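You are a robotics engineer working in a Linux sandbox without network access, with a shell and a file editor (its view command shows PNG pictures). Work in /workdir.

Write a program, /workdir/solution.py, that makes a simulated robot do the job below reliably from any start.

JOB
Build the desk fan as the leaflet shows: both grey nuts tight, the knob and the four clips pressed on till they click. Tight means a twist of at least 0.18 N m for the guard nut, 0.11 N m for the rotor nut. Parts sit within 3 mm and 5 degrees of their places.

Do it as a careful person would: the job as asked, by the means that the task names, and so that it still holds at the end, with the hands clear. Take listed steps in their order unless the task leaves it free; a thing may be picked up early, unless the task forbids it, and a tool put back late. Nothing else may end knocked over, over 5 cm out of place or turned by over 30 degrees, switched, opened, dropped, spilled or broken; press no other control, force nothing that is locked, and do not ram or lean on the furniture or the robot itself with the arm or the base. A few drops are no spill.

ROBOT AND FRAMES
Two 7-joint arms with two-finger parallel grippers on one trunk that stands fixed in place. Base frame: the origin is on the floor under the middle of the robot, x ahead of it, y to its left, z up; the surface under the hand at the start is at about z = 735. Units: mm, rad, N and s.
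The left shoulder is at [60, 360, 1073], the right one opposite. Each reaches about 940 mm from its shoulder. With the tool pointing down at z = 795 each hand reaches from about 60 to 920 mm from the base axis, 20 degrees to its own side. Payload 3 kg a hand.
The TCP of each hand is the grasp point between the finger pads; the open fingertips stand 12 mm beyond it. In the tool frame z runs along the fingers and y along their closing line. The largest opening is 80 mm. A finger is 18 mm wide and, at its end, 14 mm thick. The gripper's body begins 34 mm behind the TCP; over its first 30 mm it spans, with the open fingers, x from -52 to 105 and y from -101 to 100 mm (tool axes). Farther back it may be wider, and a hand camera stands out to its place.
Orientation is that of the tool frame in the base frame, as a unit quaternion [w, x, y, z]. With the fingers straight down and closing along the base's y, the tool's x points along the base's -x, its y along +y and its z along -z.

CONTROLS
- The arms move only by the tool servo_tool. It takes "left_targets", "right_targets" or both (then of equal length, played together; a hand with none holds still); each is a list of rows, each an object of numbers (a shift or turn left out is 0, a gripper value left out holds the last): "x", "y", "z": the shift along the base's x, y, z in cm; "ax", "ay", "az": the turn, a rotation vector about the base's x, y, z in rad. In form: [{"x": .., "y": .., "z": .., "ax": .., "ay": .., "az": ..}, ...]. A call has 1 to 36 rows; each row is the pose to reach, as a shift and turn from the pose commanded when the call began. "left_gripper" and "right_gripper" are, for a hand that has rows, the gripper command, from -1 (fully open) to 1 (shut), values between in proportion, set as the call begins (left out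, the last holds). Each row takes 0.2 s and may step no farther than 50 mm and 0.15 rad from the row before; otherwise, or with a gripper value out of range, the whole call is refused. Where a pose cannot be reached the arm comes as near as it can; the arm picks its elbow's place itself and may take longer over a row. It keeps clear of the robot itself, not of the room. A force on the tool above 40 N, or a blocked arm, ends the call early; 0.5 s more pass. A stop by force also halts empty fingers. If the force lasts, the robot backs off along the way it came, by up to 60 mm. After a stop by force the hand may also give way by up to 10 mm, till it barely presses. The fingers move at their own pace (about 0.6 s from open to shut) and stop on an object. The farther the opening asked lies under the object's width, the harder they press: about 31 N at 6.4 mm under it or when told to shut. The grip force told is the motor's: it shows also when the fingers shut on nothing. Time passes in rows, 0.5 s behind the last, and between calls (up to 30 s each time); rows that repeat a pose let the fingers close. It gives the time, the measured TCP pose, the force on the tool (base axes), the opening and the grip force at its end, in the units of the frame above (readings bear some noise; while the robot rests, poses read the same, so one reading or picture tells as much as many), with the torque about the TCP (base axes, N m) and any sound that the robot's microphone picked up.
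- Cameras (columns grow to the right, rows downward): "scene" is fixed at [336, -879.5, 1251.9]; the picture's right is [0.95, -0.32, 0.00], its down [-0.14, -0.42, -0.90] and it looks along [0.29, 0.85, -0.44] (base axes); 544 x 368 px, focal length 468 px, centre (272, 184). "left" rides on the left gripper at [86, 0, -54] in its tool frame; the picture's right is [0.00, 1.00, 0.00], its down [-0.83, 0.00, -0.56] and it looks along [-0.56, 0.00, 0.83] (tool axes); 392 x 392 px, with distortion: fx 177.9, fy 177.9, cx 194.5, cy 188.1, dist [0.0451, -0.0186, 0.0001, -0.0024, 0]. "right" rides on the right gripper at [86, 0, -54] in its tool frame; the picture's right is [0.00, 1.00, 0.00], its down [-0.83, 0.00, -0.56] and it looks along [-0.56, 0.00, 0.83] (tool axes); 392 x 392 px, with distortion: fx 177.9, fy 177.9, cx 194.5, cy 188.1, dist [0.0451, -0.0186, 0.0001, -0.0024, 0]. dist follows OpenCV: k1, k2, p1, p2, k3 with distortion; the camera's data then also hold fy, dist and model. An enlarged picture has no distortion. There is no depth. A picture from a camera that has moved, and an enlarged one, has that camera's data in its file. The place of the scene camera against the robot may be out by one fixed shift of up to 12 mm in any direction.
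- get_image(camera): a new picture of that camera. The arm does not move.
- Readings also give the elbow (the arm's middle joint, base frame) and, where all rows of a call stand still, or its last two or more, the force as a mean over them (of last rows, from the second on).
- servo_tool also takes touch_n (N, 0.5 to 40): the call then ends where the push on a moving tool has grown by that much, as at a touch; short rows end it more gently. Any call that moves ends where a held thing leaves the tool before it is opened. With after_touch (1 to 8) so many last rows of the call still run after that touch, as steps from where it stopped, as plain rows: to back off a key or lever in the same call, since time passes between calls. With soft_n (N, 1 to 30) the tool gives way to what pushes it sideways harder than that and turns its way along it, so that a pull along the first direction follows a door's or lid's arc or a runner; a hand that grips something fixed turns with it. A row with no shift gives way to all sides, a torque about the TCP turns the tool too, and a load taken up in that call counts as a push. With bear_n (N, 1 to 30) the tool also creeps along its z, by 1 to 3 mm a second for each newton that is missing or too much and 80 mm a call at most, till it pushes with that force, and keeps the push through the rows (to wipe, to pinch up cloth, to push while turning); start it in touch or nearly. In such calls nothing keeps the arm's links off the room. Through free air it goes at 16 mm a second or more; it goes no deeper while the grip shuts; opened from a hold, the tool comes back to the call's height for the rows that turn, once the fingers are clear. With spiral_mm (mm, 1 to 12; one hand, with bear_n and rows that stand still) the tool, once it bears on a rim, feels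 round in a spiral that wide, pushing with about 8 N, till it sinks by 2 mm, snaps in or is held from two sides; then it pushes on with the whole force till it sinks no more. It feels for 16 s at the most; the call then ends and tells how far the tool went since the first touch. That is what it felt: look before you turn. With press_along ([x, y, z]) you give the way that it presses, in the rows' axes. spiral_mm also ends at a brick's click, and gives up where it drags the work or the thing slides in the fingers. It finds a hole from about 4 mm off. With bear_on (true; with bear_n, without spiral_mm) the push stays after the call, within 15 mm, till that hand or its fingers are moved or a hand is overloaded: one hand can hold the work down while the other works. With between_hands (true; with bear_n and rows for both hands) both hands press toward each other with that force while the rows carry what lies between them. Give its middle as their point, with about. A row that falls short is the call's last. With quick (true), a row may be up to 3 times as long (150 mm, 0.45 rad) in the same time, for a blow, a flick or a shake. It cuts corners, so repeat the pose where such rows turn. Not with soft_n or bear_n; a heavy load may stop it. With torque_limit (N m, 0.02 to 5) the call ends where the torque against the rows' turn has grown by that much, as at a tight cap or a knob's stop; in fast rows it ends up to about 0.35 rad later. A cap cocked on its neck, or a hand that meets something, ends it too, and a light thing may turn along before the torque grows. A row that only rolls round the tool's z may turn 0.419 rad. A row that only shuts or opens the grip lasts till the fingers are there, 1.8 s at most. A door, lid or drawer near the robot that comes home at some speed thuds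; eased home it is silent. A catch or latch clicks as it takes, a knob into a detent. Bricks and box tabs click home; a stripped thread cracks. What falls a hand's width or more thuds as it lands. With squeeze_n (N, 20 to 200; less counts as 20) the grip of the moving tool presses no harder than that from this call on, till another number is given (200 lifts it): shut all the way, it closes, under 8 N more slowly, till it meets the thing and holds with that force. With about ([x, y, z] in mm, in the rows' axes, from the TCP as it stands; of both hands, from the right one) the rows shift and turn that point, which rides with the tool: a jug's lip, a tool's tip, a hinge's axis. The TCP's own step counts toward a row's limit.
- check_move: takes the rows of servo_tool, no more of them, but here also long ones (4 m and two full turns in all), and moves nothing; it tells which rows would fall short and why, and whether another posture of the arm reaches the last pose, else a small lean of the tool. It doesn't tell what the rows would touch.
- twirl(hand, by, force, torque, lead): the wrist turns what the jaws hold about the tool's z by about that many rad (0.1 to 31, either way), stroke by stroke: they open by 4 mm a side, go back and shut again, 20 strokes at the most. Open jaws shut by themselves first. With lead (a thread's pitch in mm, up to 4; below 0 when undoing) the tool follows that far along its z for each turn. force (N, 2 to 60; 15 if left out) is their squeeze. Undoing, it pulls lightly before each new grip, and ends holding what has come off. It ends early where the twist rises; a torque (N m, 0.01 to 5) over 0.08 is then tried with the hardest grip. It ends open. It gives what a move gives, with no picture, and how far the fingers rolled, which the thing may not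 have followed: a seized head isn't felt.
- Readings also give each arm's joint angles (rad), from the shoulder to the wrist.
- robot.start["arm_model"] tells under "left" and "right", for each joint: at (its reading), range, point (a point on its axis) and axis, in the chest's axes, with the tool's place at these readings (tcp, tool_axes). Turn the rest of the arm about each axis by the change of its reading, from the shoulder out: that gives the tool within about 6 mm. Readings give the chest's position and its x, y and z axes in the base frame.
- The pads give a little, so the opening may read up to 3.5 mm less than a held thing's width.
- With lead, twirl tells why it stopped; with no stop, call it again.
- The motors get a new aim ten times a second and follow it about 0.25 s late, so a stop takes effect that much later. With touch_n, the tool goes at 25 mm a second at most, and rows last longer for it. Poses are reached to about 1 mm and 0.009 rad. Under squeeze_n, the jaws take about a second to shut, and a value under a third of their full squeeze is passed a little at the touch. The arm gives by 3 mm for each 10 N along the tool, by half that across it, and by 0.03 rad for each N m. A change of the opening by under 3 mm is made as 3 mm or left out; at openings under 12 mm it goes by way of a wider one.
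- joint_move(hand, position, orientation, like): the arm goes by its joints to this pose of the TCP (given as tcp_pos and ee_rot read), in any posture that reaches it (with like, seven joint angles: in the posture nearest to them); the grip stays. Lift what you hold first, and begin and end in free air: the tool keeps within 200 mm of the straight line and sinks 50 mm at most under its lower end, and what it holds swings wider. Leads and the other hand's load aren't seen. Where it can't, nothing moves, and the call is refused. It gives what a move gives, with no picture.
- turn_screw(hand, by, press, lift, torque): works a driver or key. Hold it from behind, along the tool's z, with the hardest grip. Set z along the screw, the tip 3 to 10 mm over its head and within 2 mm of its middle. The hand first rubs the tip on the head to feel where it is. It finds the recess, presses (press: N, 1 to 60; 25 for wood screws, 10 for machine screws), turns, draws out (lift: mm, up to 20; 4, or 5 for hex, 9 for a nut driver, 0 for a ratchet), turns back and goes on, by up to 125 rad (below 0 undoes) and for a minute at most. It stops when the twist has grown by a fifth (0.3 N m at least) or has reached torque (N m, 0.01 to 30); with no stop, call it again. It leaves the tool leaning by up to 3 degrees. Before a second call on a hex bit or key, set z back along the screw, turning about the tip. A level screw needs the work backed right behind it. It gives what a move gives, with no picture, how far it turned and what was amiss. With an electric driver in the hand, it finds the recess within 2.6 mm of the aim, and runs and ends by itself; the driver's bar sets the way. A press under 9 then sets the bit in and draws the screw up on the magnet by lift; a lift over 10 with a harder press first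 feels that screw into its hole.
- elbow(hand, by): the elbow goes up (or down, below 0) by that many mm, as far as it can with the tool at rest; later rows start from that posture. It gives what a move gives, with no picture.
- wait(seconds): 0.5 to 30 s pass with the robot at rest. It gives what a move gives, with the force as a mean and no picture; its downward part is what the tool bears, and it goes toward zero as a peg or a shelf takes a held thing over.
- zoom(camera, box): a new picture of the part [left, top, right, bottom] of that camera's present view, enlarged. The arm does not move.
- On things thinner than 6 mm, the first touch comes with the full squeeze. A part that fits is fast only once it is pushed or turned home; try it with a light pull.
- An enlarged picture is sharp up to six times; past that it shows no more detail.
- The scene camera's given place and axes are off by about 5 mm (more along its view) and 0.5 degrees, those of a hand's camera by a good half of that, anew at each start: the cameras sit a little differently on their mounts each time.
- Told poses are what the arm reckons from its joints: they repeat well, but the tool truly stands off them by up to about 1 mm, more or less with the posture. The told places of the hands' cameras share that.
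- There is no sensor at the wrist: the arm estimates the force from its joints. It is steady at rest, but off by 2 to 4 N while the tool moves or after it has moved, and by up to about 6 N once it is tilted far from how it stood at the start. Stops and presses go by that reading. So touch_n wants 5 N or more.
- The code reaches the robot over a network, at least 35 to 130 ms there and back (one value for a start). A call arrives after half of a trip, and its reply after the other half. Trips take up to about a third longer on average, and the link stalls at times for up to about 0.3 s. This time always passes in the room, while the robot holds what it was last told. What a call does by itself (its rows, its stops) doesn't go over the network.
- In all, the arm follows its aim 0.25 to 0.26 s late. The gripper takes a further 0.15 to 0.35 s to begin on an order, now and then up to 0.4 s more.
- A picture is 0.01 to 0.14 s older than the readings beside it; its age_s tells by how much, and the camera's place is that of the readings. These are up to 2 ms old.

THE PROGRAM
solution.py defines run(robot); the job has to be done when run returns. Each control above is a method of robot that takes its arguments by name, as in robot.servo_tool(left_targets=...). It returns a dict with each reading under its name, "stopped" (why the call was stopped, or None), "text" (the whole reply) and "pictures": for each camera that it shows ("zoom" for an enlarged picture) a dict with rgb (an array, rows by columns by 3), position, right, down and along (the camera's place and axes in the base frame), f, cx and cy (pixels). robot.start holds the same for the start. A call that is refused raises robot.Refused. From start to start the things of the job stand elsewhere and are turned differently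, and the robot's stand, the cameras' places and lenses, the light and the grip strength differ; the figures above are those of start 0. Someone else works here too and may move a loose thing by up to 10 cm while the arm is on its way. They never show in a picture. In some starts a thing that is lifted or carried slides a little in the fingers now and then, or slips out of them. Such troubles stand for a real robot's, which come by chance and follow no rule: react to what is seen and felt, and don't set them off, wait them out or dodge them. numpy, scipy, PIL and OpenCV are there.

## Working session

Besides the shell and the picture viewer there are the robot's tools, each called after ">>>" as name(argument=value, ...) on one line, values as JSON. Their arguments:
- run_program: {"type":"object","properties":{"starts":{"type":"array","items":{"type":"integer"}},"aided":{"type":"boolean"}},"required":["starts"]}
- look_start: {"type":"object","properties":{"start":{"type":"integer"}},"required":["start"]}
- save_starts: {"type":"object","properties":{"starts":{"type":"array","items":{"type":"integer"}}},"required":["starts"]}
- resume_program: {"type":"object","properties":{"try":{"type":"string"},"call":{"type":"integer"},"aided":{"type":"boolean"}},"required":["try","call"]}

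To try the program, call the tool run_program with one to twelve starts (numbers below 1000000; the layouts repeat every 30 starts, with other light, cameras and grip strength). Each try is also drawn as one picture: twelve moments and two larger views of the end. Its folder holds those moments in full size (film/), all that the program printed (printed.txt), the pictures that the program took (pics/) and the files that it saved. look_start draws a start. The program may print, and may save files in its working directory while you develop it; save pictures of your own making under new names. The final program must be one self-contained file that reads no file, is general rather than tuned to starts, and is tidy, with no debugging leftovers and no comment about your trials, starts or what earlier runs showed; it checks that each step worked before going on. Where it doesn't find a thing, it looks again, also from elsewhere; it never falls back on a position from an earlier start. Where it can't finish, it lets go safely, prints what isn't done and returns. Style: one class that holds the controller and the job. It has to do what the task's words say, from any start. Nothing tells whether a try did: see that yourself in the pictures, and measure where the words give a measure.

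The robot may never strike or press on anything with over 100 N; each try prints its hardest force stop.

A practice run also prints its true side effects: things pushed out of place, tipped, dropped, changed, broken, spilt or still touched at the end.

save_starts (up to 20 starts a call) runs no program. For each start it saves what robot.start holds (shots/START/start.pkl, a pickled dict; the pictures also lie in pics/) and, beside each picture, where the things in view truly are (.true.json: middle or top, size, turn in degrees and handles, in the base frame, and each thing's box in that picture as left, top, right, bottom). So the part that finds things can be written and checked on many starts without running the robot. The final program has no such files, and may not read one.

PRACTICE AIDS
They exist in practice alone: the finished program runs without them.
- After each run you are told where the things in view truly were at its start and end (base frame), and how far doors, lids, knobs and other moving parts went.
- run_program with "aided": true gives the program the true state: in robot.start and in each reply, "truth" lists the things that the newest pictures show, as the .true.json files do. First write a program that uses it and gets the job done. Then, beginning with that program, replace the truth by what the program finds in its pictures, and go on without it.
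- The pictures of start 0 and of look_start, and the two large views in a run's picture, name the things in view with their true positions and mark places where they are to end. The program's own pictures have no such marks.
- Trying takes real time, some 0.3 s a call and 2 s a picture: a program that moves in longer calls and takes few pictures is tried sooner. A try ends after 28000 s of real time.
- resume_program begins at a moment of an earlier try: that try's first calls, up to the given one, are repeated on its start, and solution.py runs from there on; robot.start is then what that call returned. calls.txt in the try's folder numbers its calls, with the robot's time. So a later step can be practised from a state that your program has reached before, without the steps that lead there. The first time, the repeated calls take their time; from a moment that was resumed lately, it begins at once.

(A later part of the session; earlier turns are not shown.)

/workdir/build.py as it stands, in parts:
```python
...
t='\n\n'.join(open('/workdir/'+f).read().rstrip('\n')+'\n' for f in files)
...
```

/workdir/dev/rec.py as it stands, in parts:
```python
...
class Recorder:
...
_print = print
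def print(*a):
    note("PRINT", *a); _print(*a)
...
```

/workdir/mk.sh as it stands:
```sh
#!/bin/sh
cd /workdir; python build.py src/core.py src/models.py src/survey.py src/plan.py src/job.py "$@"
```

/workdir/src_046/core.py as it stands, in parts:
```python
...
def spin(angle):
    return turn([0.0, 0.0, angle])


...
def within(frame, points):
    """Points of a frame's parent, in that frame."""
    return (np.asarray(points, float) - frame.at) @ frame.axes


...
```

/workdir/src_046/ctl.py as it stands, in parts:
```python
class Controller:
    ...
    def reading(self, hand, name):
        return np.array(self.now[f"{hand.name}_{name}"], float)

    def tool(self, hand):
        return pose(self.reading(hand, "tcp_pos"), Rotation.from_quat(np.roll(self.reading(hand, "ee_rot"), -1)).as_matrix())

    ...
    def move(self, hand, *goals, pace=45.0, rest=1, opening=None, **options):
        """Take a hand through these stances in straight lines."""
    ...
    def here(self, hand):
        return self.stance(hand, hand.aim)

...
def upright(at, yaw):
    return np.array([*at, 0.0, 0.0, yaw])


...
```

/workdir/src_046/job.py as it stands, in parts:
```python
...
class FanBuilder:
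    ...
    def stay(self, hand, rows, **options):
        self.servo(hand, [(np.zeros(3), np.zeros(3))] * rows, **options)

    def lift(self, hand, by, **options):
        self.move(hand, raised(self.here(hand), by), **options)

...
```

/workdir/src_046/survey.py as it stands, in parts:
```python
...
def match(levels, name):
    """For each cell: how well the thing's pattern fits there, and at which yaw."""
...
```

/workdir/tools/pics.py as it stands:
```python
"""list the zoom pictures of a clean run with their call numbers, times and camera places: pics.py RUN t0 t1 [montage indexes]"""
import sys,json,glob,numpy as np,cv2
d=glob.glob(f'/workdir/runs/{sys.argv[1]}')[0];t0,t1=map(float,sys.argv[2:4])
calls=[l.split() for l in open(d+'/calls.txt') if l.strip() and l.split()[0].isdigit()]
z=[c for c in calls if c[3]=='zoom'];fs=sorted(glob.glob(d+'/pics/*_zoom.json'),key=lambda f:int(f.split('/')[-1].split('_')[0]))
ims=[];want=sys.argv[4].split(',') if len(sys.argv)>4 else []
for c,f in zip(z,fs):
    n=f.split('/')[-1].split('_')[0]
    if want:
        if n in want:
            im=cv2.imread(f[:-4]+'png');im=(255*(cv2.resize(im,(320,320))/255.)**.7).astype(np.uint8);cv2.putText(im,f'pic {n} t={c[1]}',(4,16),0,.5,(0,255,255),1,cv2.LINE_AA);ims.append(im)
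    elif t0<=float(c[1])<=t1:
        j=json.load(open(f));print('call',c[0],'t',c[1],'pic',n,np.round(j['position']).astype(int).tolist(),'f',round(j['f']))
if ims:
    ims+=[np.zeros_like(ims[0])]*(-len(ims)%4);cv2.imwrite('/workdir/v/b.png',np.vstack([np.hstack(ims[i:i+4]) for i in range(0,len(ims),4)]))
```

View /workdir/v/b.png

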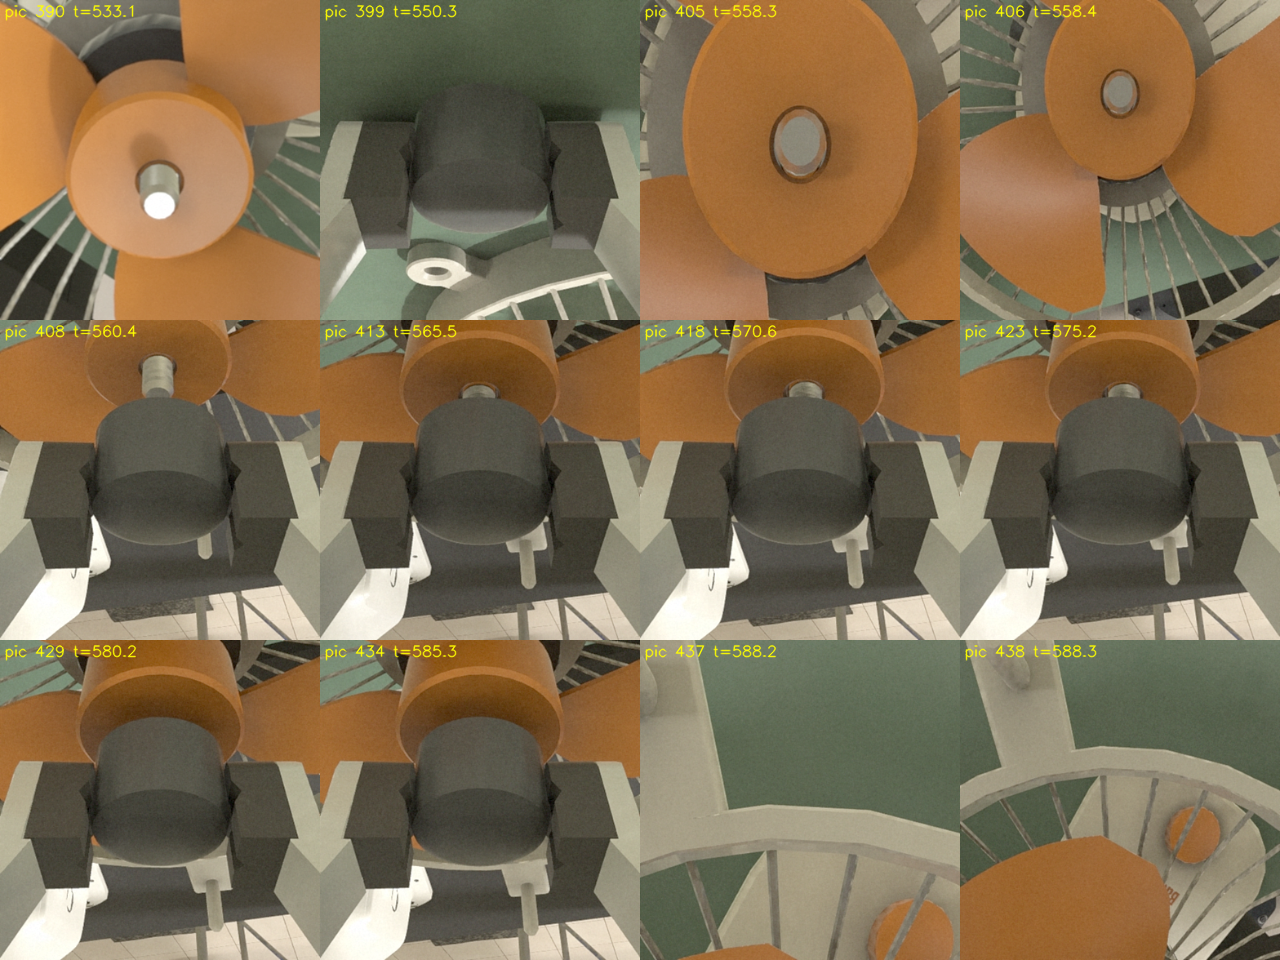

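```bash
cd /workdir && cat > dev/low0.py <<'E'
import re,glob,os,collections,numpy as np
D=collections.defaultdict(list)
for d in sorted(glob.glob('/workdir/runs/0[34]*')):
    if not os.path.exists(d+'/trace.txt') or int(os.path.basename(d)[:3])<37: continue
    L=open(d+'/trace.txt').read().split('\n')
    for i,l in enumerate(L):
        m=re.match(r'  LOWERED (.*) (True|False) \[(.*)\]',l)
        if not m: continue
        c=next(x for x in L[i::-1] if 'servo_tool' in x)
        F=np.array(re.search(r' F \[(.*?)\]',c)[1].split(','),float)
        D[m[1]].append((float(m[3].split()[2]),F[2],m[2]=='True','STOP' in c,os.path.basename(d)))
for n,r in D.items():
    on=np.array([x[:2] for x in r if x[2]]);print(n,len(on),'on z pct',np.percentile(on[:,0],[0,5,25,50,75,95,100]).round(1),'Fz',np.percentile(on[:,1],[0,25,50,75,100]).round(1),'stops',sum(x[3] for x in r if x[2]))
    print('   off',[(x[0],round(x[1])) for x in r if not x[2]][:22])
E
python dev/low0.py; grep -h -B7 "LOWERED rotor nut" runs/042_start125/trace.txt | grep -v fit | cut -c1-190
```

```text
knob 67 on z pct [20.  20.7 21.3 21.5 21.6 22.1 22.6] Fz [-1.5  0.7  1.2  2.   4.8] stops 66
   off [(29.2, 0), (31.09, 0), (31.1, 0), (31.1, 0), (30.8, 0), (31.0, 0), (30.71, 2), (30.8, 0), (30.6, 0), (30.3, 1), (30.8, -1), (30.7, 0), (30.8, -1), (30.51, 0), (30.7, 0), (29.61, 1), (30.6, 1), (31.0, 1), (29.9, 1), (29.6, 0), (30.19, 2), (29.81, 3)]
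bowl 62 on z pct [124.  124.1 124.5 124.7 125.  125.3 125.5] Fz [-1.8 -0.1  0.7  1.2  3.9] stops 0
   off [(126.05, 5), (125.64, 5), (125.82, 3), (125.63, 2), (125.91, 3), (126.49, 5), (125.68, 2), (125.07, 4), (125.4, 2), (126.19, 1), (125.51, 4), (126.32, 2), (125.77, 3), (125.31, 2), (124.99, 2), (124.88, 3), (126.76, 2), (127.75, 2), (128.04, 2), (127.83, 4), (127.86, 1), (129.05, 0)]
guard nut 56 on z pct [135.  135.8 136.1 136.2 136.4 136.7 138. ] Fz [-1.7  0.3  0.7  1.3  4.9] stops 56
   off [(139.61, 0), (138.8, 0), (139.3, 2)]
spacer 54 on z pct [140.5 140.6 140.8 141.  141.3 170.3 171.5] Fz [-1.5  0.3  1.   1.8  6.9] stops 52
   off [(180.69, 2), (182.0, 0), (182.0, 0), (180.1, 1), (181.2, 0)]
rotor 55 on z pct [148.8 149.4 149.8 150.  150.2 151.2 153.7] Fz [-1.5  0.3  1.   1.7  7.1] stops 52
   off [(181.4, 0)]
rotor nut 46 on z pct [179.  179.4 179.7 179.9 180.1 180.6 180.8] Fz [-4.5  0.   1.   1.6  3.3] stops 46
   off [(181.6, 3), (181.11, 1), (182.7, 5), (182.5, 5), (182.6, 3), (182.6, 4), (182.5, 5), (182.3, 3), (182.3, 4), (182.3, 4), (182.4, 3), (180.8, 1)]
dome 44 on z pct [158.4 158.6 158.8 159.  159.2 159.6 159.6] Fz [-2.5  0.1  1.2  2.4  5.5] stops 38
   off [(165.57, 1), (166.24, 2), (171.93, 0), (172.74, 1), (173.79, -1)]
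clip 176 on z pct [164.7 165.  165.4 165.5 165.7 166.3 172.4] Fz [-1.7  0.6  1.3  2.8  8.2] stops 145
   off [(173.3, 4), (172.9, -1), (173.7, -1), (172.8, 1), (174.0, 1), (172.7, 0), (173.0, -3), (174.4, -1), (172.7, -2), (172.7, -1), (172.6, -2), (172.5, 2), (173.1, 0), (172.8, -1), (173.2, 0), (172.7, 1), (173.4, 3), (173.1, 1), (173.3, 1), (174.9, 1), (173.4, 2), (175.0, 0)]
c343 zoom right see_held<see_held<check_hold
    TRUE rotor nut [421   4 941] yaw 30 tilt 0 rel [-0.    0.45  7.7 ]
  HELD rotor nut [ 1.67 -0.3  14.79] model [-0.43  0.   14.8 ] tilt 0.8
c344 t=543.8 servo_tool r n=4 {'touch_n': 8} lower_onto<lower_onto<offer | [421.1, 4.1, 935.2] F [-0.3, -0.4, 1.6] M [-0.02, 0.09, -0.05] w 26.7 32.0  | 
c345 t=544.7 servo_tool r n=2  lower_onto<lower_onto<offer | [421.1, 4.4, 934.0] F [-0.3, 0.0, 1.9] M [-0.03, 0.07, -0.18] w 26.7 31.8  | 
c346 t=546.4 servo_tool r n=8 {'touch_n': 7} lower_onto<lower_onto<offer | [420.7, 4.9, 930.6] F [-2.0, 0.7, 1.2] M [0.04, -0.26, -0.16] w 26.7 31.7 | STOP stopped in row 6 (right hand): tou
  LOWERED rotor nut False [ -0.1    0.57 180.8 ]
--
    TRUE bowl guard [419   4 885] yaw 36 tilt 0 rel [-1.02  1.13 51.61]
    TRUE rotor nut [421   5 929] yaw 28 tilt 1 rel [ 0.48 -0.22  7.6 ]
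  HELD rotor nut [ 2.2  -0.59 14.8 ] model [-0.43  0.   14.8 ] tilt 1.7
c349 t=548.5 servo_tool r n=2 {'touch_n': 8} lower_onto<lower_onto<offer | [420.3, 4.9, 934.7] F [-0.9, -0.9, 1.2] M [0.11, 0.16, -0.22] w 26.7 31.1  | 
c350 t=549.5 servo_tool r n=2  lower_onto<lower_onto<offer | [419.2, 4.4, 934.4] F [-1.2, -0.3, 1.1] M [0.1, -0.01, -0.18] w 26.7 31.0  | 
c351 t=551.1 servo_tool r n=8 {'touch_n': 7} lower_onto<lower_onto<offer | [419.1, 4.9, 930.5] F [-1.4, -0.4, 1.6] M [-0.03, -0.03, -0.08] w 26.7 31.3 | STOP stopped in row 5 (right hand): t
  LOWERED rotor nut True [ -0.7    0.19 180.7 ]
```

```bash
cd /workdir && cat > dev/nut1.py <<'E'
def run(robot):
    start = dict(robot.start)
    start["pictures"] = {n: robot.get_image(camera=n)["pictures"][n] for n in ("left", "right")}
    shim = SimpleNamespace(start=start, Refused=robot.Refused, **{n: getattr(robot, n) for n in ("servo_tool", "zoom", "get_image")})
    rec = Recorder(shim); b = FanBuilder(rec); h = b.hands[1]
    hover = b.here(h); z0 = hover[2] - 199
    def tell(what):
        r = rec.get_image(camera="right"); T = {t["name"]: t for t in r["truth"]}
        g = lambda n: (np.round(T[n]["centre"], 1).tolist(), round(T[n]["tilt"], 1), round(T[n]["yaw"])) if n in T else None
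        _print(what, "z %.1f" % (b.tool(h).at[2] - z0), "F", b.now["right_force"], "nut", g("rotor nut"), "bowl", g("bowl guard"))
    def st(off, z): return upright([*(hover[:3] + spin(hover[5]) @ [*off, 0])[:2], z0 + z], hover[5])
    tell("hover")
    for off in [(0, 0), (1, 0), (-1, 0), (0, 1), (0, -1), (0, 0), (0, 0)]:
        b.move(h, st(off, 185), pace=5, touch_n=8); b.move(h, st(off, 184.5), pace=5)
        s = b.move(h, st(off, 175.9), pace=1.5, rest=2, touch_n=7); tell(f"{off} down {s}")
        b.lift(h, 6, pace=4); tell("      up")
E
./mk.sh dev/rec.py dev/nut1.py
```

```text
built
```

>>> resume_program(try="047_start1051", call=366, aided=true)

```text
start 1051: the program ran to its end; ended at 594 s after 45 calls; force stops 0; side effects: fan spinner is still touched; picture: runs/048_start1051/film.png
truly, at the start (base frame, mm): fan stand middle [605.0, -2.0, 826.0], turned -178.0 degrees; bowl guard middle [576.0, 218.0, 760.0], turned 34.0 degrees; shaft spacer middle [727.0, 157.0, 739.0], turned 163.0 degrees; fan rotor middle [828.0, 241.0, 746.0], turned 177.0 degrees; domed guard middle [569.0, -242.0, 758.0], turned -105.0 degrees; speed knob middle [746.0, -9.0, 743.0], turned 75.0 degrees; guard nut middle [736.0, -78.0, 741.0], turned 91.0 degrees; rotor nut middle [704.0, -226.0, 743.0], turned -5.0 degrees; guard clip middle [488.0, 0.0, 744.0], turned -179.0 degrees; guard clip middle [797.0, -72.0, 744.0], turned -111.0 degrees; guard clip middle [700.0, -291.0, 744.0], turned 63.0 degrees; guard clip middle [789.0, -323.0, 744.0], turned 110.0 degrees; suitcase wheel middle [636.0, -399.0, 741.0], turned -90.0 degrees; suitcase wheel middle [550.0, -399.0, 741.0], turned -90.0 degrees; castor leg middle [744.0, -409.0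, 741.0], turned -94.0 degrees; suitcase wheel middle [636.0, -485.0, 741.0], turned -90.0 degrees
truly, at the end (base frame, mm): fan stand middle [365.0, 85.0, 826.0], turned 37.0 degrees; bowl guard middle [351.0, 105.0, 885.0], turned -143.0 degrees; fan rotor middle [346.0, 104.0, 896.0], turned -130.0 degrees; domed guard middle [569.0, -242.0, 758.0], turned -105.0 degrees; speed knob middle [398.0, 43.0, 763.0], turned 180.0 degrees; guard nut middle [350.0, 105.0, 870.0], turned 73.0 degrees; rotor nut middle [353.0, 101.0, 932.0], turned -2.0 degrees; guard clip middle [488.0, 0.0, 744.0], turned -179.0 degrees; guard clip middle [797.0, -72.0, 744.0], turned -111.0 degrees; guard clip middle [700.0, -291.0, 744.0], turned 63.0 degrees; guard clip middle [789.0, -323.0, 744.0], turned 110.0 degrees; folded teal t-shirt middle [508.0, 570.0, 766.0], turned -89.0 degrees; folded grey t-shirt middle [500.0, 562.0, 745.0], turned -91.0 degrees; brush tray middle [307.0, 565.0, 744.0], turned -90.0 degrees
hover z 199.0 F [0.5, -0.4, -0.4] nut ([354.0, 101.0, 940.0], 0, -2) bowl ([354.0, 102.0, 885.0], 0, -141)
(0, 0) down True z 181.8 F [-0.6, 0.0, -0.4] nut ([353.0, 101.0, 923.0], 0, -2) bowl ([354.0, 101.0, 885.0], 0, -141)
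      up z 188.1 F [-1.3, 0.0, -0.9] nut ([353.0, 102.0, 930.0], 0, -2) bowl ([353.0, 101.0, 885.0], 0, -141)
(1, 0) down True z 181.8 F [0.3, 1.2, -0.7] nut ([352.0, 101.0, 923.0], 0, -2) bowl ([353.0, 101.0, 885.0], 0, -141)
      up z 188.0 F [0.1, 0.5, -0.8] nut ([352.0, 101.0, 929.0], 0, -2) bowl ([352.0, 101.0, 885.0], 0, -141)
(-1, 0) down True z 183.8 F [0.9, 1.0, -1.0] nut ([355.0, 100.0, 925.0], 1, -2) bowl ([352.0, 101.0, 885.0], 0, -141)
      up z 190.0 F [-0.7, -0.7, -0.6] nut ([355.0, 100.0, 931.0], 1, -2) bowl ([352.0, 101.0, 885.0], 0, -141)
(0, 1) down True z 182.4 F [1.0, 1.1, -0.8] nut ([353.0, 101.0, 923.0], 0, -2) bowl ([354.0, 101.0, 885.0], 0, -141)
      up z 188.8 F [0.0, 0.0, -2.0] nut ([354.0, 100.0, 930.0], 0, -2) bowl ([352.0, 101.0, 885.0], 0, -140)
(0, -1) down True z 182.8 F [-1.4, 1.0, -0.5] nut ([353.0, 102.0, 923.0], 0, -2) bowl ([353.0, 102.0, 885.0], 0, -140)
      up z 184.9 F [0.4, 0.6, -10.6] nut ([354.0, 102.0, 925.0], 1, -2) bowl ([354.0, 102.0, 887.0], 1, -141)
(0, 0) down True z 183.6 F [-0.6, 1.2, -4.2] nut ([351.0, 104.0, 924.0], 0, -2) bowl ([352.0, 105.0, 886.0], 0, -143)
      up z 190.6 F [0.9, -0.1, -0.8] nut ([352.0, 104.0, 931.0], 1, -2) bowl ([351.0, 105.0, 885.0], 0, -143)
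(0, 0) down True z 185.0 F [0.5, 0.7, -0.5] nut ([354.0, 101.0, 925.0], 1, -2) bowl ([351.0, 105.0, 885.0], 0, -143)
      up z 191.1 F [-0.5, 0.0, -1.8] nut ([353.0, 101.0, 932.0], 1, -2) bowl ([351.0, 105.0, 885.0], 0, -143)
```

```bash
cd /workdir && cat > dev/low1.py <<'E'
import re,glob,os,collections,numpy as np
D=collections.defaultdict(list);W=[]
fz=lambda c:float(re.search(r' F \[(.*?)\]',c)[1].split(',')[2])
for d in sorted(glob.glob('/workdir/runs/0[34]*')):
    if not os.path.exists(d+'/trace.txt') or not 37<=int(os.path.basename(d)[:3])<48: continue
    L=open(d+'/trace.txt').read().split('\n');base=None;st=''
    for i,l in enumerate(L):
        if l.startswith('==== STEP'): st=l
        if 'travel<offer' in l and 'servo_tool' in l: base=fz(l)
        if 'site_stand' in st and 'travel<set_down<site' in l: W.append(fz(l))
        m=re.match(r'  LOWERED (.*) False',l)
        if m and 'lift<offer' in L[i+1]: D[m[1]].append(round(fz(L[i+1])-base,1))
for n,r in D.items(): print(n,len(r),sorted(r)[:6],max(r))
print('stand carried',np.percentile(W,[0,10,50,90,100]))
E
python dev/low1.py; echo; awk '$2>395 && $2<432' runs/047_start1049/calls.txt | tr '\n' ';' | sed 's/ s servo_tool//g'; echo; python tools/pics.py 047_start1049 385 430 | tail -6;  echo; awk '$2>330 && $2<403' runs/047_start1047/calls.txt | tr '\n' ';' | sed 's/ s servo_tool//g'; echo; python tools/pics.py 047_start1047 330 402 | grep -v "f 32[0-9]\|f 31[0-9]" | tail -22
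```

```text
clip 25 [-3.3, -3.0, -2.2, -2.1, -1.9, -1.9] 1.4
bowl 25 [-2.9, -2.6, -2.3, -1.9, -1.8, -1.7] 0.5
knob 22 [-1.6, -1.6, -1.6, -1.6, -1.5, -1.4] 0.6
spacer 4 [-0.5, -0.3, 0.3, 0.8] 0.8
guard nut 3 [-1.4, 0.8, 2.9] 2.9
rotor 1 [-0.2] -0.2
rotor nut 1 [0.5] 0.5
dome 2 [-1.8, -0.8] -0.8
stand carried [-11.5  -9.6  -7.8  -5.7  11.5]

237 395.2;238 396.1;239 400.1;240 402.3;241 403.5;242 403.6 s zoom;243 408.2;244 408.3 s zoom;245 410.3;246 410.3 s zoom;247 412.9;248 415.1;249 415.2 s zoom;250 416.4;251 416.4 s zoom;252 419.5;253 419.6 s zoom;254 421.8;255 421.8 s zoom;256 421.9 s zoom;257 423.9;258 424.0 s zoom;259 425.4;260 426.3;261 427.5;262 428.9;
call 249 t 415.2 pic 285 [700, 63, 779] f 552
call 251 t 416.4 pic 287 [700, 62, 804] f 552
call 253 t 419.6 pic 289 [534, 51, 963] f 552
call 255 t 421.8 pic 292 [423, -1, 1036] f 727
call 256 t 421.9 pic 293 [423, -1, 1036] f 458
call 258 t 424.0 pic 295 [341, 56, 978] f 552

194 331.0;195 331.0 s zoom;196 333.2;197 333.2 s zoom;198 335.6;199 337.8;200 337.8 s zoom;201 339.0;202 339.1 s zoom;203 342.2;204 342.3 s zoom;205 343.6;206 345.4;207 346.5;208 351.7;209 351.7 s zoom;210 351.8 s zoom;211 354.0;212 354.0 s zoom;213 354.1 s zoom;214 356.2;215 356.3 s zoom;216 356.4 s zoom;217 359.8;218 363.5;219 363.6 s zoom;220 363.6 s zoom;221 365.8;222 365.9 s zoom;223 365.9 s zoom;224 368.1;225 368.1 s zoom;226 368.2 s zoom;227 375.0;228 375.1 s zoom;229 375.1 s zoom;230 377.1;231 377.2 s zoom;232 377.4 s zoom;233 377.5 s zoom;234 377.5 s zoom;235 377.6 s zoom;236 381.9;237 387.9;238 388.0 s zoom;239 390.4;240 390.5 s zoom;241 392.9;242 393.0 s zoom;243 395.5;244 397.5;245 398.8;246 400.5;247 401.9;
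call 195 t 331.0 pic 227 [727, 118, 865] f 855
call 197 t 333.2 pic 229 [762, 166, 837] f 1000
call 200 t 337.8 pic 232 [762, 167, 804] f 754
call 202 t 339.1 pic 234 [762, 166, 829] f 754
call 204 t 342.3 pic 236 [598, 106, 990] f 754
call 228 t 375.1 pic 262 [365, -36, 1035] f 837
call 229 t 375.1 pic 263 [365, -36, 1035] f 507
call 232 t 377.4 pic 266 [321, -35, 1120] f 1644
call 233 t 377.5 pic 267 [320, -35, 1120] f 908
call 234 t 377.5 pic 268 [320, -35, 1120] f 1368
call 235 t 377.6 pic 269 [321, -35, 1120] f 2180
call 238 t 388.0 pic 273 [598, 44, 891] f 1357
call 240 t 390.5 pic 275 [616, 32, 868] f 1202
call 242 t 393.0 pic 277 [615, 32, 808] f 990
```

```bash
cd /workdir && python tools/pics.py 047_start1047 0 0 236,273,275,277 && ls runs/047_start1047/film && grep -l "SEEN.*spacer" runs/*/trace.txt
```

```text
00_0s.png
01_46s.png
02_72s.png
03_112s.png
04_145s.png
05_206s.png
06_290s.png
07_409s.png
08_507s.png
09_699s.png
10_822s.png
11_920s.png
runs/034_start14/trace.txt
runs/034_start18/trace.txt
runs/034_start24/trace.txt
runs/034_start7/trace.txt
```

View /workdir/v/b.png

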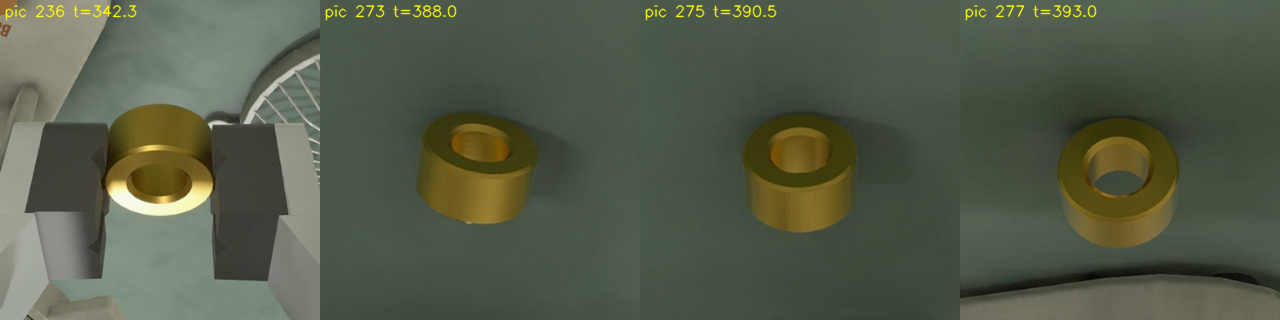

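```bash
cd /workdir && cat > dev/sp1.py <<'E'
def run(robot):
    start = dict(robot.start)
    start["pictures"] = {n: robot.get_image(camera=n)["pictures"][n] for n in ("left", "right")}
    shim = SimpleNamespace(start=start, Refused=robot.Refused, **{n: getattr(robot, n) for n in ("servo_tool", "zoom", "get_image")})
    rec = Recorder(shim); b = FanBuilder(rec); h = min(b.hands, key=lambda h: b.tool(h).at[2])
    def tell(what):
        r = rec.get_image(camera=h.name); T = {t["name"]: t for t in r["truth"]}
        t = T.get("shaft spacer") or {t["name"]: t for t in rec.get_image(camera="scene")["truth"]}.get("shaft spacer")
        _print(what, b.now["t"], "tcp", b.tool(h).at, "w", b.reading(h, "width"), b.reading(h, "grasp_force"), "F", b.reading(h, "force"),
               t and (t["centre"], t["tilt"], within(b.tool(h), t["centre"])))
    tell("down"); b.stay(h, 6, opening=0); tell("shut")
    try: b.lift(h, 25, pace=15)
    except Trouble as e: _print(e)
    for k in range(4): tell("after"); b.stay(h, 1)
E
./mk.sh dev/rec.py dev/sp1.py
```

```text
built
```

>>> resume_program(try="047_start1047", call=243, aided=true)

```text
start 1047: the program ran to its end; ended at 402 s after 14 calls; force stops 0; side effects: none; picture: runs/049_start1047/film.png
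truly, at the start (base frame, mm): fan stand middle [604.0, -5.0, 826.0], turned -85.0 degrees; bowl guard middle [567.0, 225.0, 760.0], turned -87.0 degrees; shaft spacer middle [715.0, 95.0, 739.0], turned 83.0 degrees; fan rotor middle [863.0, 284.0, 746.0], turned 174.0 degrees; domed guard middle [536.0, -222.0, 758.0], turned -79.0 degrees; speed knob middle [752.0, 22.0, 743.0], turned -160.0 degrees; guard nut middle [713.0, -165.0, 741.0], turned 60.0 degrees; rotor nut middle [739.0, -43.0, 743.0], turned -81.0 degrees; guard clip middle [553.0, 91.0, 744.0], turned 170.0 degrees; guard clip middle [684.0, -273.0, 744.0], turned 170.0 degrees; guard clip middle [786.0, -353.0, 744.0], turned 40.0 degrees; guard clip middle [760.0, -241.0, 744.0], turned -21.0 degrees; suitcase wheel middle [636.0, -399.0, 741.0], turned -90.0 degrees; suitcase wheel middle [550.0, -399.0, 741.0], turned -90.0 degrees; castor leg middle [744.0, -409.0, 741.0], turned -94.0 degrees; suitcase wheel middle [636.0, -485.0, 741.0], turned -90.0 degrees
truly, at the end (base frame, mm): fan stand middle [387.0, -23.0, 826.0], turned 122.0 degrees; bowl guard middle [366.0, -36.0, 885.0], turned -59.0 degrees; shaft spacer middle [566.0, 18.0, 739.0], turned 10.0 degrees; fan rotor middle [863.0, 284.0, 746.0], turned 174.0 degrees; domed guard middle [536.0, -222.0, 758.0], turned -79.0 degrees; speed knob middle [432.0, 4.0, 763.0], turned 75.0 degrees; guard nut middle [366.0, -36.0, 870.0], turned 36.0 degrees; rotor nut middle [739.0, -43.0, 743.0], turned -81.0 degrees; guard clip middle [553.0, 91.0, 744.0], turned 170.0 degrees; guard clip middle [684.0, -273.0, 744.0], turned 170.0 degrees; guard clip middle [786.0, -353.0, 744.0], turned 40.0 degrees; guard clip middle [760.0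, -241.0, 744.0], turned -21.0 degrees; castor rail middle [508.0, -675.0, 756.0], turned -90.0 degrees; suitcase wheel middle [550.0, -485.0, 741.0], turned -90.0 degrees; suitcase wheel middle [636.0, -485.0, 741.0], turned -90.0 degrees; suitcase wheel middle [550.0, -399.0, 741.0], turned -90.0 degrees
down 395.5 tcp [519.    9.5 750.8] w 34.8 0.1 F [1.  0.1 0.3] ([513.0, 8.0, 744.0], 90, array([-3.02,  0.14,  8.68]))
shut 397.7 tcp [519.    9.5 751. ] w 16.6 32.8 F [1.1 0.7 0.6] ([513.0, 7.0, 744.0], 90, array([-3.2 ,  1.18,  8.92]))
the part slipped out of the fingers
after 399.0 tcp [518.8   9.4 776. ] w 0.0 25.7 F [1.1 0.7 0.5] ([564.0, 14.0, 740.0], 5, array([55.51,  5.44, 15.77]))
after 399.9 tcp [518.8   9.4 775.8] w 0.0 25.8 F [1.3 0.7 0.6] ([566.0, 18.0, 739.0], 0, array([58.43,  1.97, 15.44]))
after 400.7 tcp [518.8   9.4 775.8] w 0.0 25.7 F [1.1 0.6 0.6] ([566.0, 18.0, 739.0], 0, array([58.43,  1.97, 15.44]))
after 401.5 tcp [518.8   9.4 775.8] w 0.0 26.1 F [1.3 0.6 0.6] ([566.0, 18.0, 739.0], 0, array([58.43,  1.97, 15.44]))
```

```bash
cd /workdir && python - <<'E'
s=open('dev/sp1.py').read()
i=s.index('    tell("down")')
open('dev/sp2.py','w').write(s[:i]+'''    b.stay(h, 8, opening=0, squeeze_n=20); tell("shut")
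    try:
        for k in range(5): b.lift(h, 5, pace=5); tell("up")
        b.lift(h, 30, pace=15); tell("up")
    except Trouble as e: _print(e)
    for k in range(2): tell("after"); b.stay(h, 1)
''')
E
./mk.sh dev/rec.py dev/sp2.py
```

```text
built
```

>>> resume_program(try="047_start1047", call=243, aided=true)

```text
start 1047: the program ran to its end; ended at 407 s after 20 calls; force stops 0; side effects: fan spacer is still touched; picture: runs/050_start1047/film.png
truly, at the start (base frame, mm): fan stand middle [604.0, -5.0, 826.0], turned -85.0 degrees; bowl guard middle [567.0, 225.0, 760.0], turned -87.0 degrees; shaft spacer middle [715.0, 95.0, 739.0], turned 83.0 degrees; fan rotor middle [863.0, 284.0, 746.0], turned 174.0 degrees; domed guard middle [536.0, -222.0, 758.0], turned -79.0 degrees; speed knob middle [752.0, 22.0, 743.0], turned -160.0 degrees; guard nut middle [713.0, -165.0, 741.0], turned 60.0 degrees; rotor nut middle [739.0, -43.0, 743.0], turned -81.0 degrees; guard clip middle [553.0, 91.0, 744.0], turned 170.0 degrees; guard clip middle [684.0, -273.0, 744.0], turned 170.0 degrees; guard clip middle [786.0, -353.0, 744.0], turned 40.0 degrees; guard clip middle [760.0, -241.0, 744.0], turned -21.0 degrees; suitcase wheel middle [636.0, -399.0, 741.0], turned -90.0 degrees; suitcase wheel middle [550.0, -399.0, 741.0], turned -90.0 degrees; castor leg middle [744.0, -409.0, 741.0], turned -94.0 degrees; suitcase wheel middle [636.0, -485.0, 741.0], turned -90.0 degrees
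truly, at the end (base frame, mm): fan stand middle [387.0, -23.0, 826.0], turned 122.0 degrees; bowl guard middle [366.0, -36.0, 885.0], turned -59.0 degrees; shaft spacer middle [513.0, 8.0, 799.0], turned 103.0 degrees; fan rotor middle [863.0, 284.0, 746.0], turned 174.0 degrees; domed guard middle [536.0, -222.0, 758.0], turned -79.0 degrees; speed knob middle [432.0, 4.0, 763.0], turned 75.0 degrees; guard nut middle [366.0, -36.0, 870.0], turned 36.0 degrees; rotor nut middle [739.0, -43.0, 743.0], turned -81.0 degrees; guard clip middle [553.0, 91.0, 744.0], turned 170.0 degrees; guard clip middle [684.0, -273.0, 744.0], turned 170.0 degrees; guard clip middle [786.0, -353.0, 744.0], turned 40.0 degrees; guard clip middle [760.0, -241.0, 744.0], turned -21.0 degrees; castor rail middle [508.0, -675.0, 756.0], turned -90.0 degrees; suitcase wheel middle [550.0, -485.0, 741.0], turned -90.0 degrees; suitcase wheel middle [636.0, -485.0, 741.0], turned -90.0 degrees; suitcase wheel middle [550.0, -399.0, 741.0], turned -90.0 degrees
shut 398.6 tcp [519.4  10.  751. ] w 17.0 18.3 F [1.5 0.  0.2] ([513.0, 8.0, 744.0], 90, array([-3.46,  0.61,  9.03]))
up 399.6 tcp [519.7   9.8 755.5] w 17.0 18.2 F [ 1.2 -0.6 -0.2] ([513.0, 8.0, 749.0], 90, array([-3.89,  0.34,  8.67]))
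up 400.7 tcp [519.7   9.7 760.3] w 17.0 18.5 F [0.2 1.  0.9] ([513.0, 8.0, 753.0], 90, array([-3.56,  0.25,  9.4 ]))
up 401.7 tcp [519.4   9.7 765.5] w 17.0 18.3 F [1.7 1.4 0.3] ([513.0, 8.0, 758.0], 90, array([-3.21,  0.31,  9.47]))
up 402.7 tcp [519.6   9.8 770.6] w 17.0 18.9 F [0.9 0.3 1.2] ([513.0, 8.0, 764.0], 90, array([-3.76,  0.36,  8.72]))
up 403.7 tcp [519.5  10.1 775.9] w 17.0 18.5 F [1.3 0.2 0.1] ([513.0, 8.0, 769.0], 90, array([-3.61,  0.68,  8.99]))
up 405.0 tcp [519.5   9.7 805.8] w 17.0 18.6 F [ 1.5 -0.4 -0.9] ([513.0, 8.0, 799.0], 90, array([-3.57,  0.29,  8.86]))
after 405.0 tcp [519.5   9.7 805.8] w 17.0 18.6 F [ 1.5 -0.4 -0.9] ([513.0, 8.0, 799.0], 90, array([-3.57,  0.29,  8.86]))
after 405.9 tcp [519.3   9.6 805.5] w 17.0 18.0 F [ 1.7 -0.3 -0.9] ([513.0, 8.0, 799.0], 90, array([-3.49,  0.23,  8.5 ]))
```

```bash
cd /workdir && python - <<'E'
s=open('dev/sp1.py').read()
i=s.index('    tell("down")')
open('dev/sp2.py','w').write(s[:i]+'''    down = b.here(h)
    try:
        for sq, pace in ((20, 15), (20, 15), (200, 3), (200, 15)):
            b.stay(h, 8, opening=0, squeeze_n=sq)
            b.lift(h, 25, pace=pace); b.lift(h, 30); tell(f"squeeze {sq} pace {pace}")
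            b.move(h, down, pace=8, rest=2); b.stay(h, 4, opening=35)
    except Trouble as e: _print(sq, pace, e); tell("after")
''')
E
./mk.sh dev/rec.py dev/sp2.py
```

```text
built
```

>>> resume_program(try="047_start1047", call=243, aided=true)

```text
start 1047: the program ran to its end; ended at 433 s after 26 calls; force stops 0; side effects: none; picture: runs/051_start1047/film.png
truly, at the start (base frame, mm): fan stand middle [604.0, -5.0, 826.0], turned -85.0 degrees; bowl guard middle [567.0, 225.0, 760.0], turned -87.0 degrees; shaft spacer middle [715.0, 95.0, 739.0], turned 83.0 degrees; fan rotor middle [863.0, 284.0, 746.0], turned 174.0 degrees; domed guard middle [536.0, -222.0, 758.0], turned -79.0 degrees; speed knob middle [752.0, 22.0, 743.0], turned -160.0 degrees; guard nut middle [713.0, -165.0, 741.0], turned 60.0 degrees; rotor nut middle [739.0, -43.0, 743.0], turned -81.0 degrees; guard clip middle [553.0, 91.0, 744.0], turned 170.0 degrees; guard clip middle [684.0, -273.0, 744.0], turned 170.0 degrees; guard clip middle [786.0, -353.0, 744.0], turned 40.0 degrees; guard clip middle [760.0, -241.0, 744.0], turned -21.0 degrees; suitcase wheel middle [636.0, -399.0, 741.0], turned -90.0 degrees; suitcase wheel middle [550.0, -399.0, 741.0], turned -90.0 degrees; castor leg middle [744.0, -409.0, 741.0], turned -94.0 degrees; suitcase wheel middle [636.0, -485.0, 741.0], turned -90.0 degrees
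truly, at the end (base frame, mm): fan stand middle [387.0, -23.0, 826.0], turned 122.0 degrees; bowl guard middle [366.0, -36.0, 885.0], turned -59.0 degrees; shaft spacer middle [512.0, 9.0, 744.0], turned 102.0 degrees; fan rotor middle [863.0, 284.0, 746.0], turned 174.0 degrees; domed guard middle [536.0, -222.0, 758.0], turned -79.0 degrees; speed knob middle [432.0, 4.0, 763.0], turned 75.0 degrees; guard nut middle [366.0, -36.0, 870.0], turned 36.0 degrees; rotor nut middle [739.0, -43.0, 743.0], turned -81.0 degrees; guard clip middle [553.0, 91.0, 744.0], turned 170.0 degrees; guard clip middle [684.0, -273.0, 744.0], turned 170.0 degrees; guard clip middle [786.0, -353.0, 744.0], turned 40.0 degrees; guard clip middle [760.0, -241.0, 744.0], turned -21.0 degrees; castor rail middle [508.0, -675.0, 756.0], turned -90.0 degrees; suitcase wheel middle [550.0, -485.0, 741.0], turned -90.0 degrees; suitcase wheel middle [636.0, -485.0, 741.0], turned -90.0 degrees; suitcase wheel middle [550.0, -399.0, 741.0], turned -90.0 degrees
squeeze 20 pace 15 400.8 tcp [519.3   9.4 805.6] w 17.0 18.8 F [0.3 0.9 0.6] ([513.0, 7.0, 799.0], 90, array([-3.61,  1.02,  8.66]))
squeeze 20 pace 15 410.0 tcp [518.7   9.8 805.7] w 17.2 17.7 F [ 1.6  0.8 -0.4] ([512.0, 8.0, 799.0], 90, array([-3.7 ,  0.25,  8.9 ]))
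squeeze 200 pace 3 420.1 tcp [520.    9.6 806.2] w 16.6 32.8 F [2.1 0.  0.4] ([513.0, 7.0, 799.0], 90, array([-3.98,  1.  ,  9.53]))
squeeze 200 pace 15 428.8 tcp [518.6   9.2 805.2] w 16.8 33.0 F [1.7 1.1 0.3] ([512.0, 7.0, 799.0], 90, array([-3.91,  0.7 ,  8.43]))
```

```bash
cd /workdir && for f in runs/03[7-9]_*/trace.txt runs/04[0-5]_*/trace.txt; do awk -v f=$f '/LOWERED clip True/{z=$NF; if(z=="]") z=$(NF-1); sub(/\]/,"",z); if(z+0>166.8){print f, $0; n=2}} /HEIGHT|PRINT/{if(n>0){print "      ",$0; n--}}' $f; done | cut -c1-140
```

```text
runs/037_start15/trace.txt   LOWERED clip True [ -0.35  -0.4  172.2 ]
         HEIGHT clip 2.143620686931854
         HEIGHT clip 0.6228920835305871
runs/038_start26/trace.txt   LOWERED clip True [  0.19   0.03 166.9 ]
         HEIGHT clip 1.1916259421218456
         HEIGHT clip 0.09207242491754641
runs/038_start28/trace.txt   LOWERED clip True [  0.11   0.19 172.4 ]
         HEIGHT clip 1.018265523254854
         HEIGHT clip -0.4751225425075063
runs/039_start104/trace.txt   LOWERED clip True [  0.36   0.28 172.39]
         HEIGHT clip 1.2847819174187407
         HEIGHT clip 0.9371320663362894
runs/042_start133/trace.txt   LOWERED clip True [  0.23   0.3  172.  ]
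         HEIGHT clip 1.1683395258561404
         HEIGHT clip -0.8345191453507823
runs/045_start1031/trace.txt   LOWERED clip True [ -1.19   0.21 171.9 ]
         HEIGHT clip 4.52521039903047
         HEIGHT clip -0.7359347124732949
```

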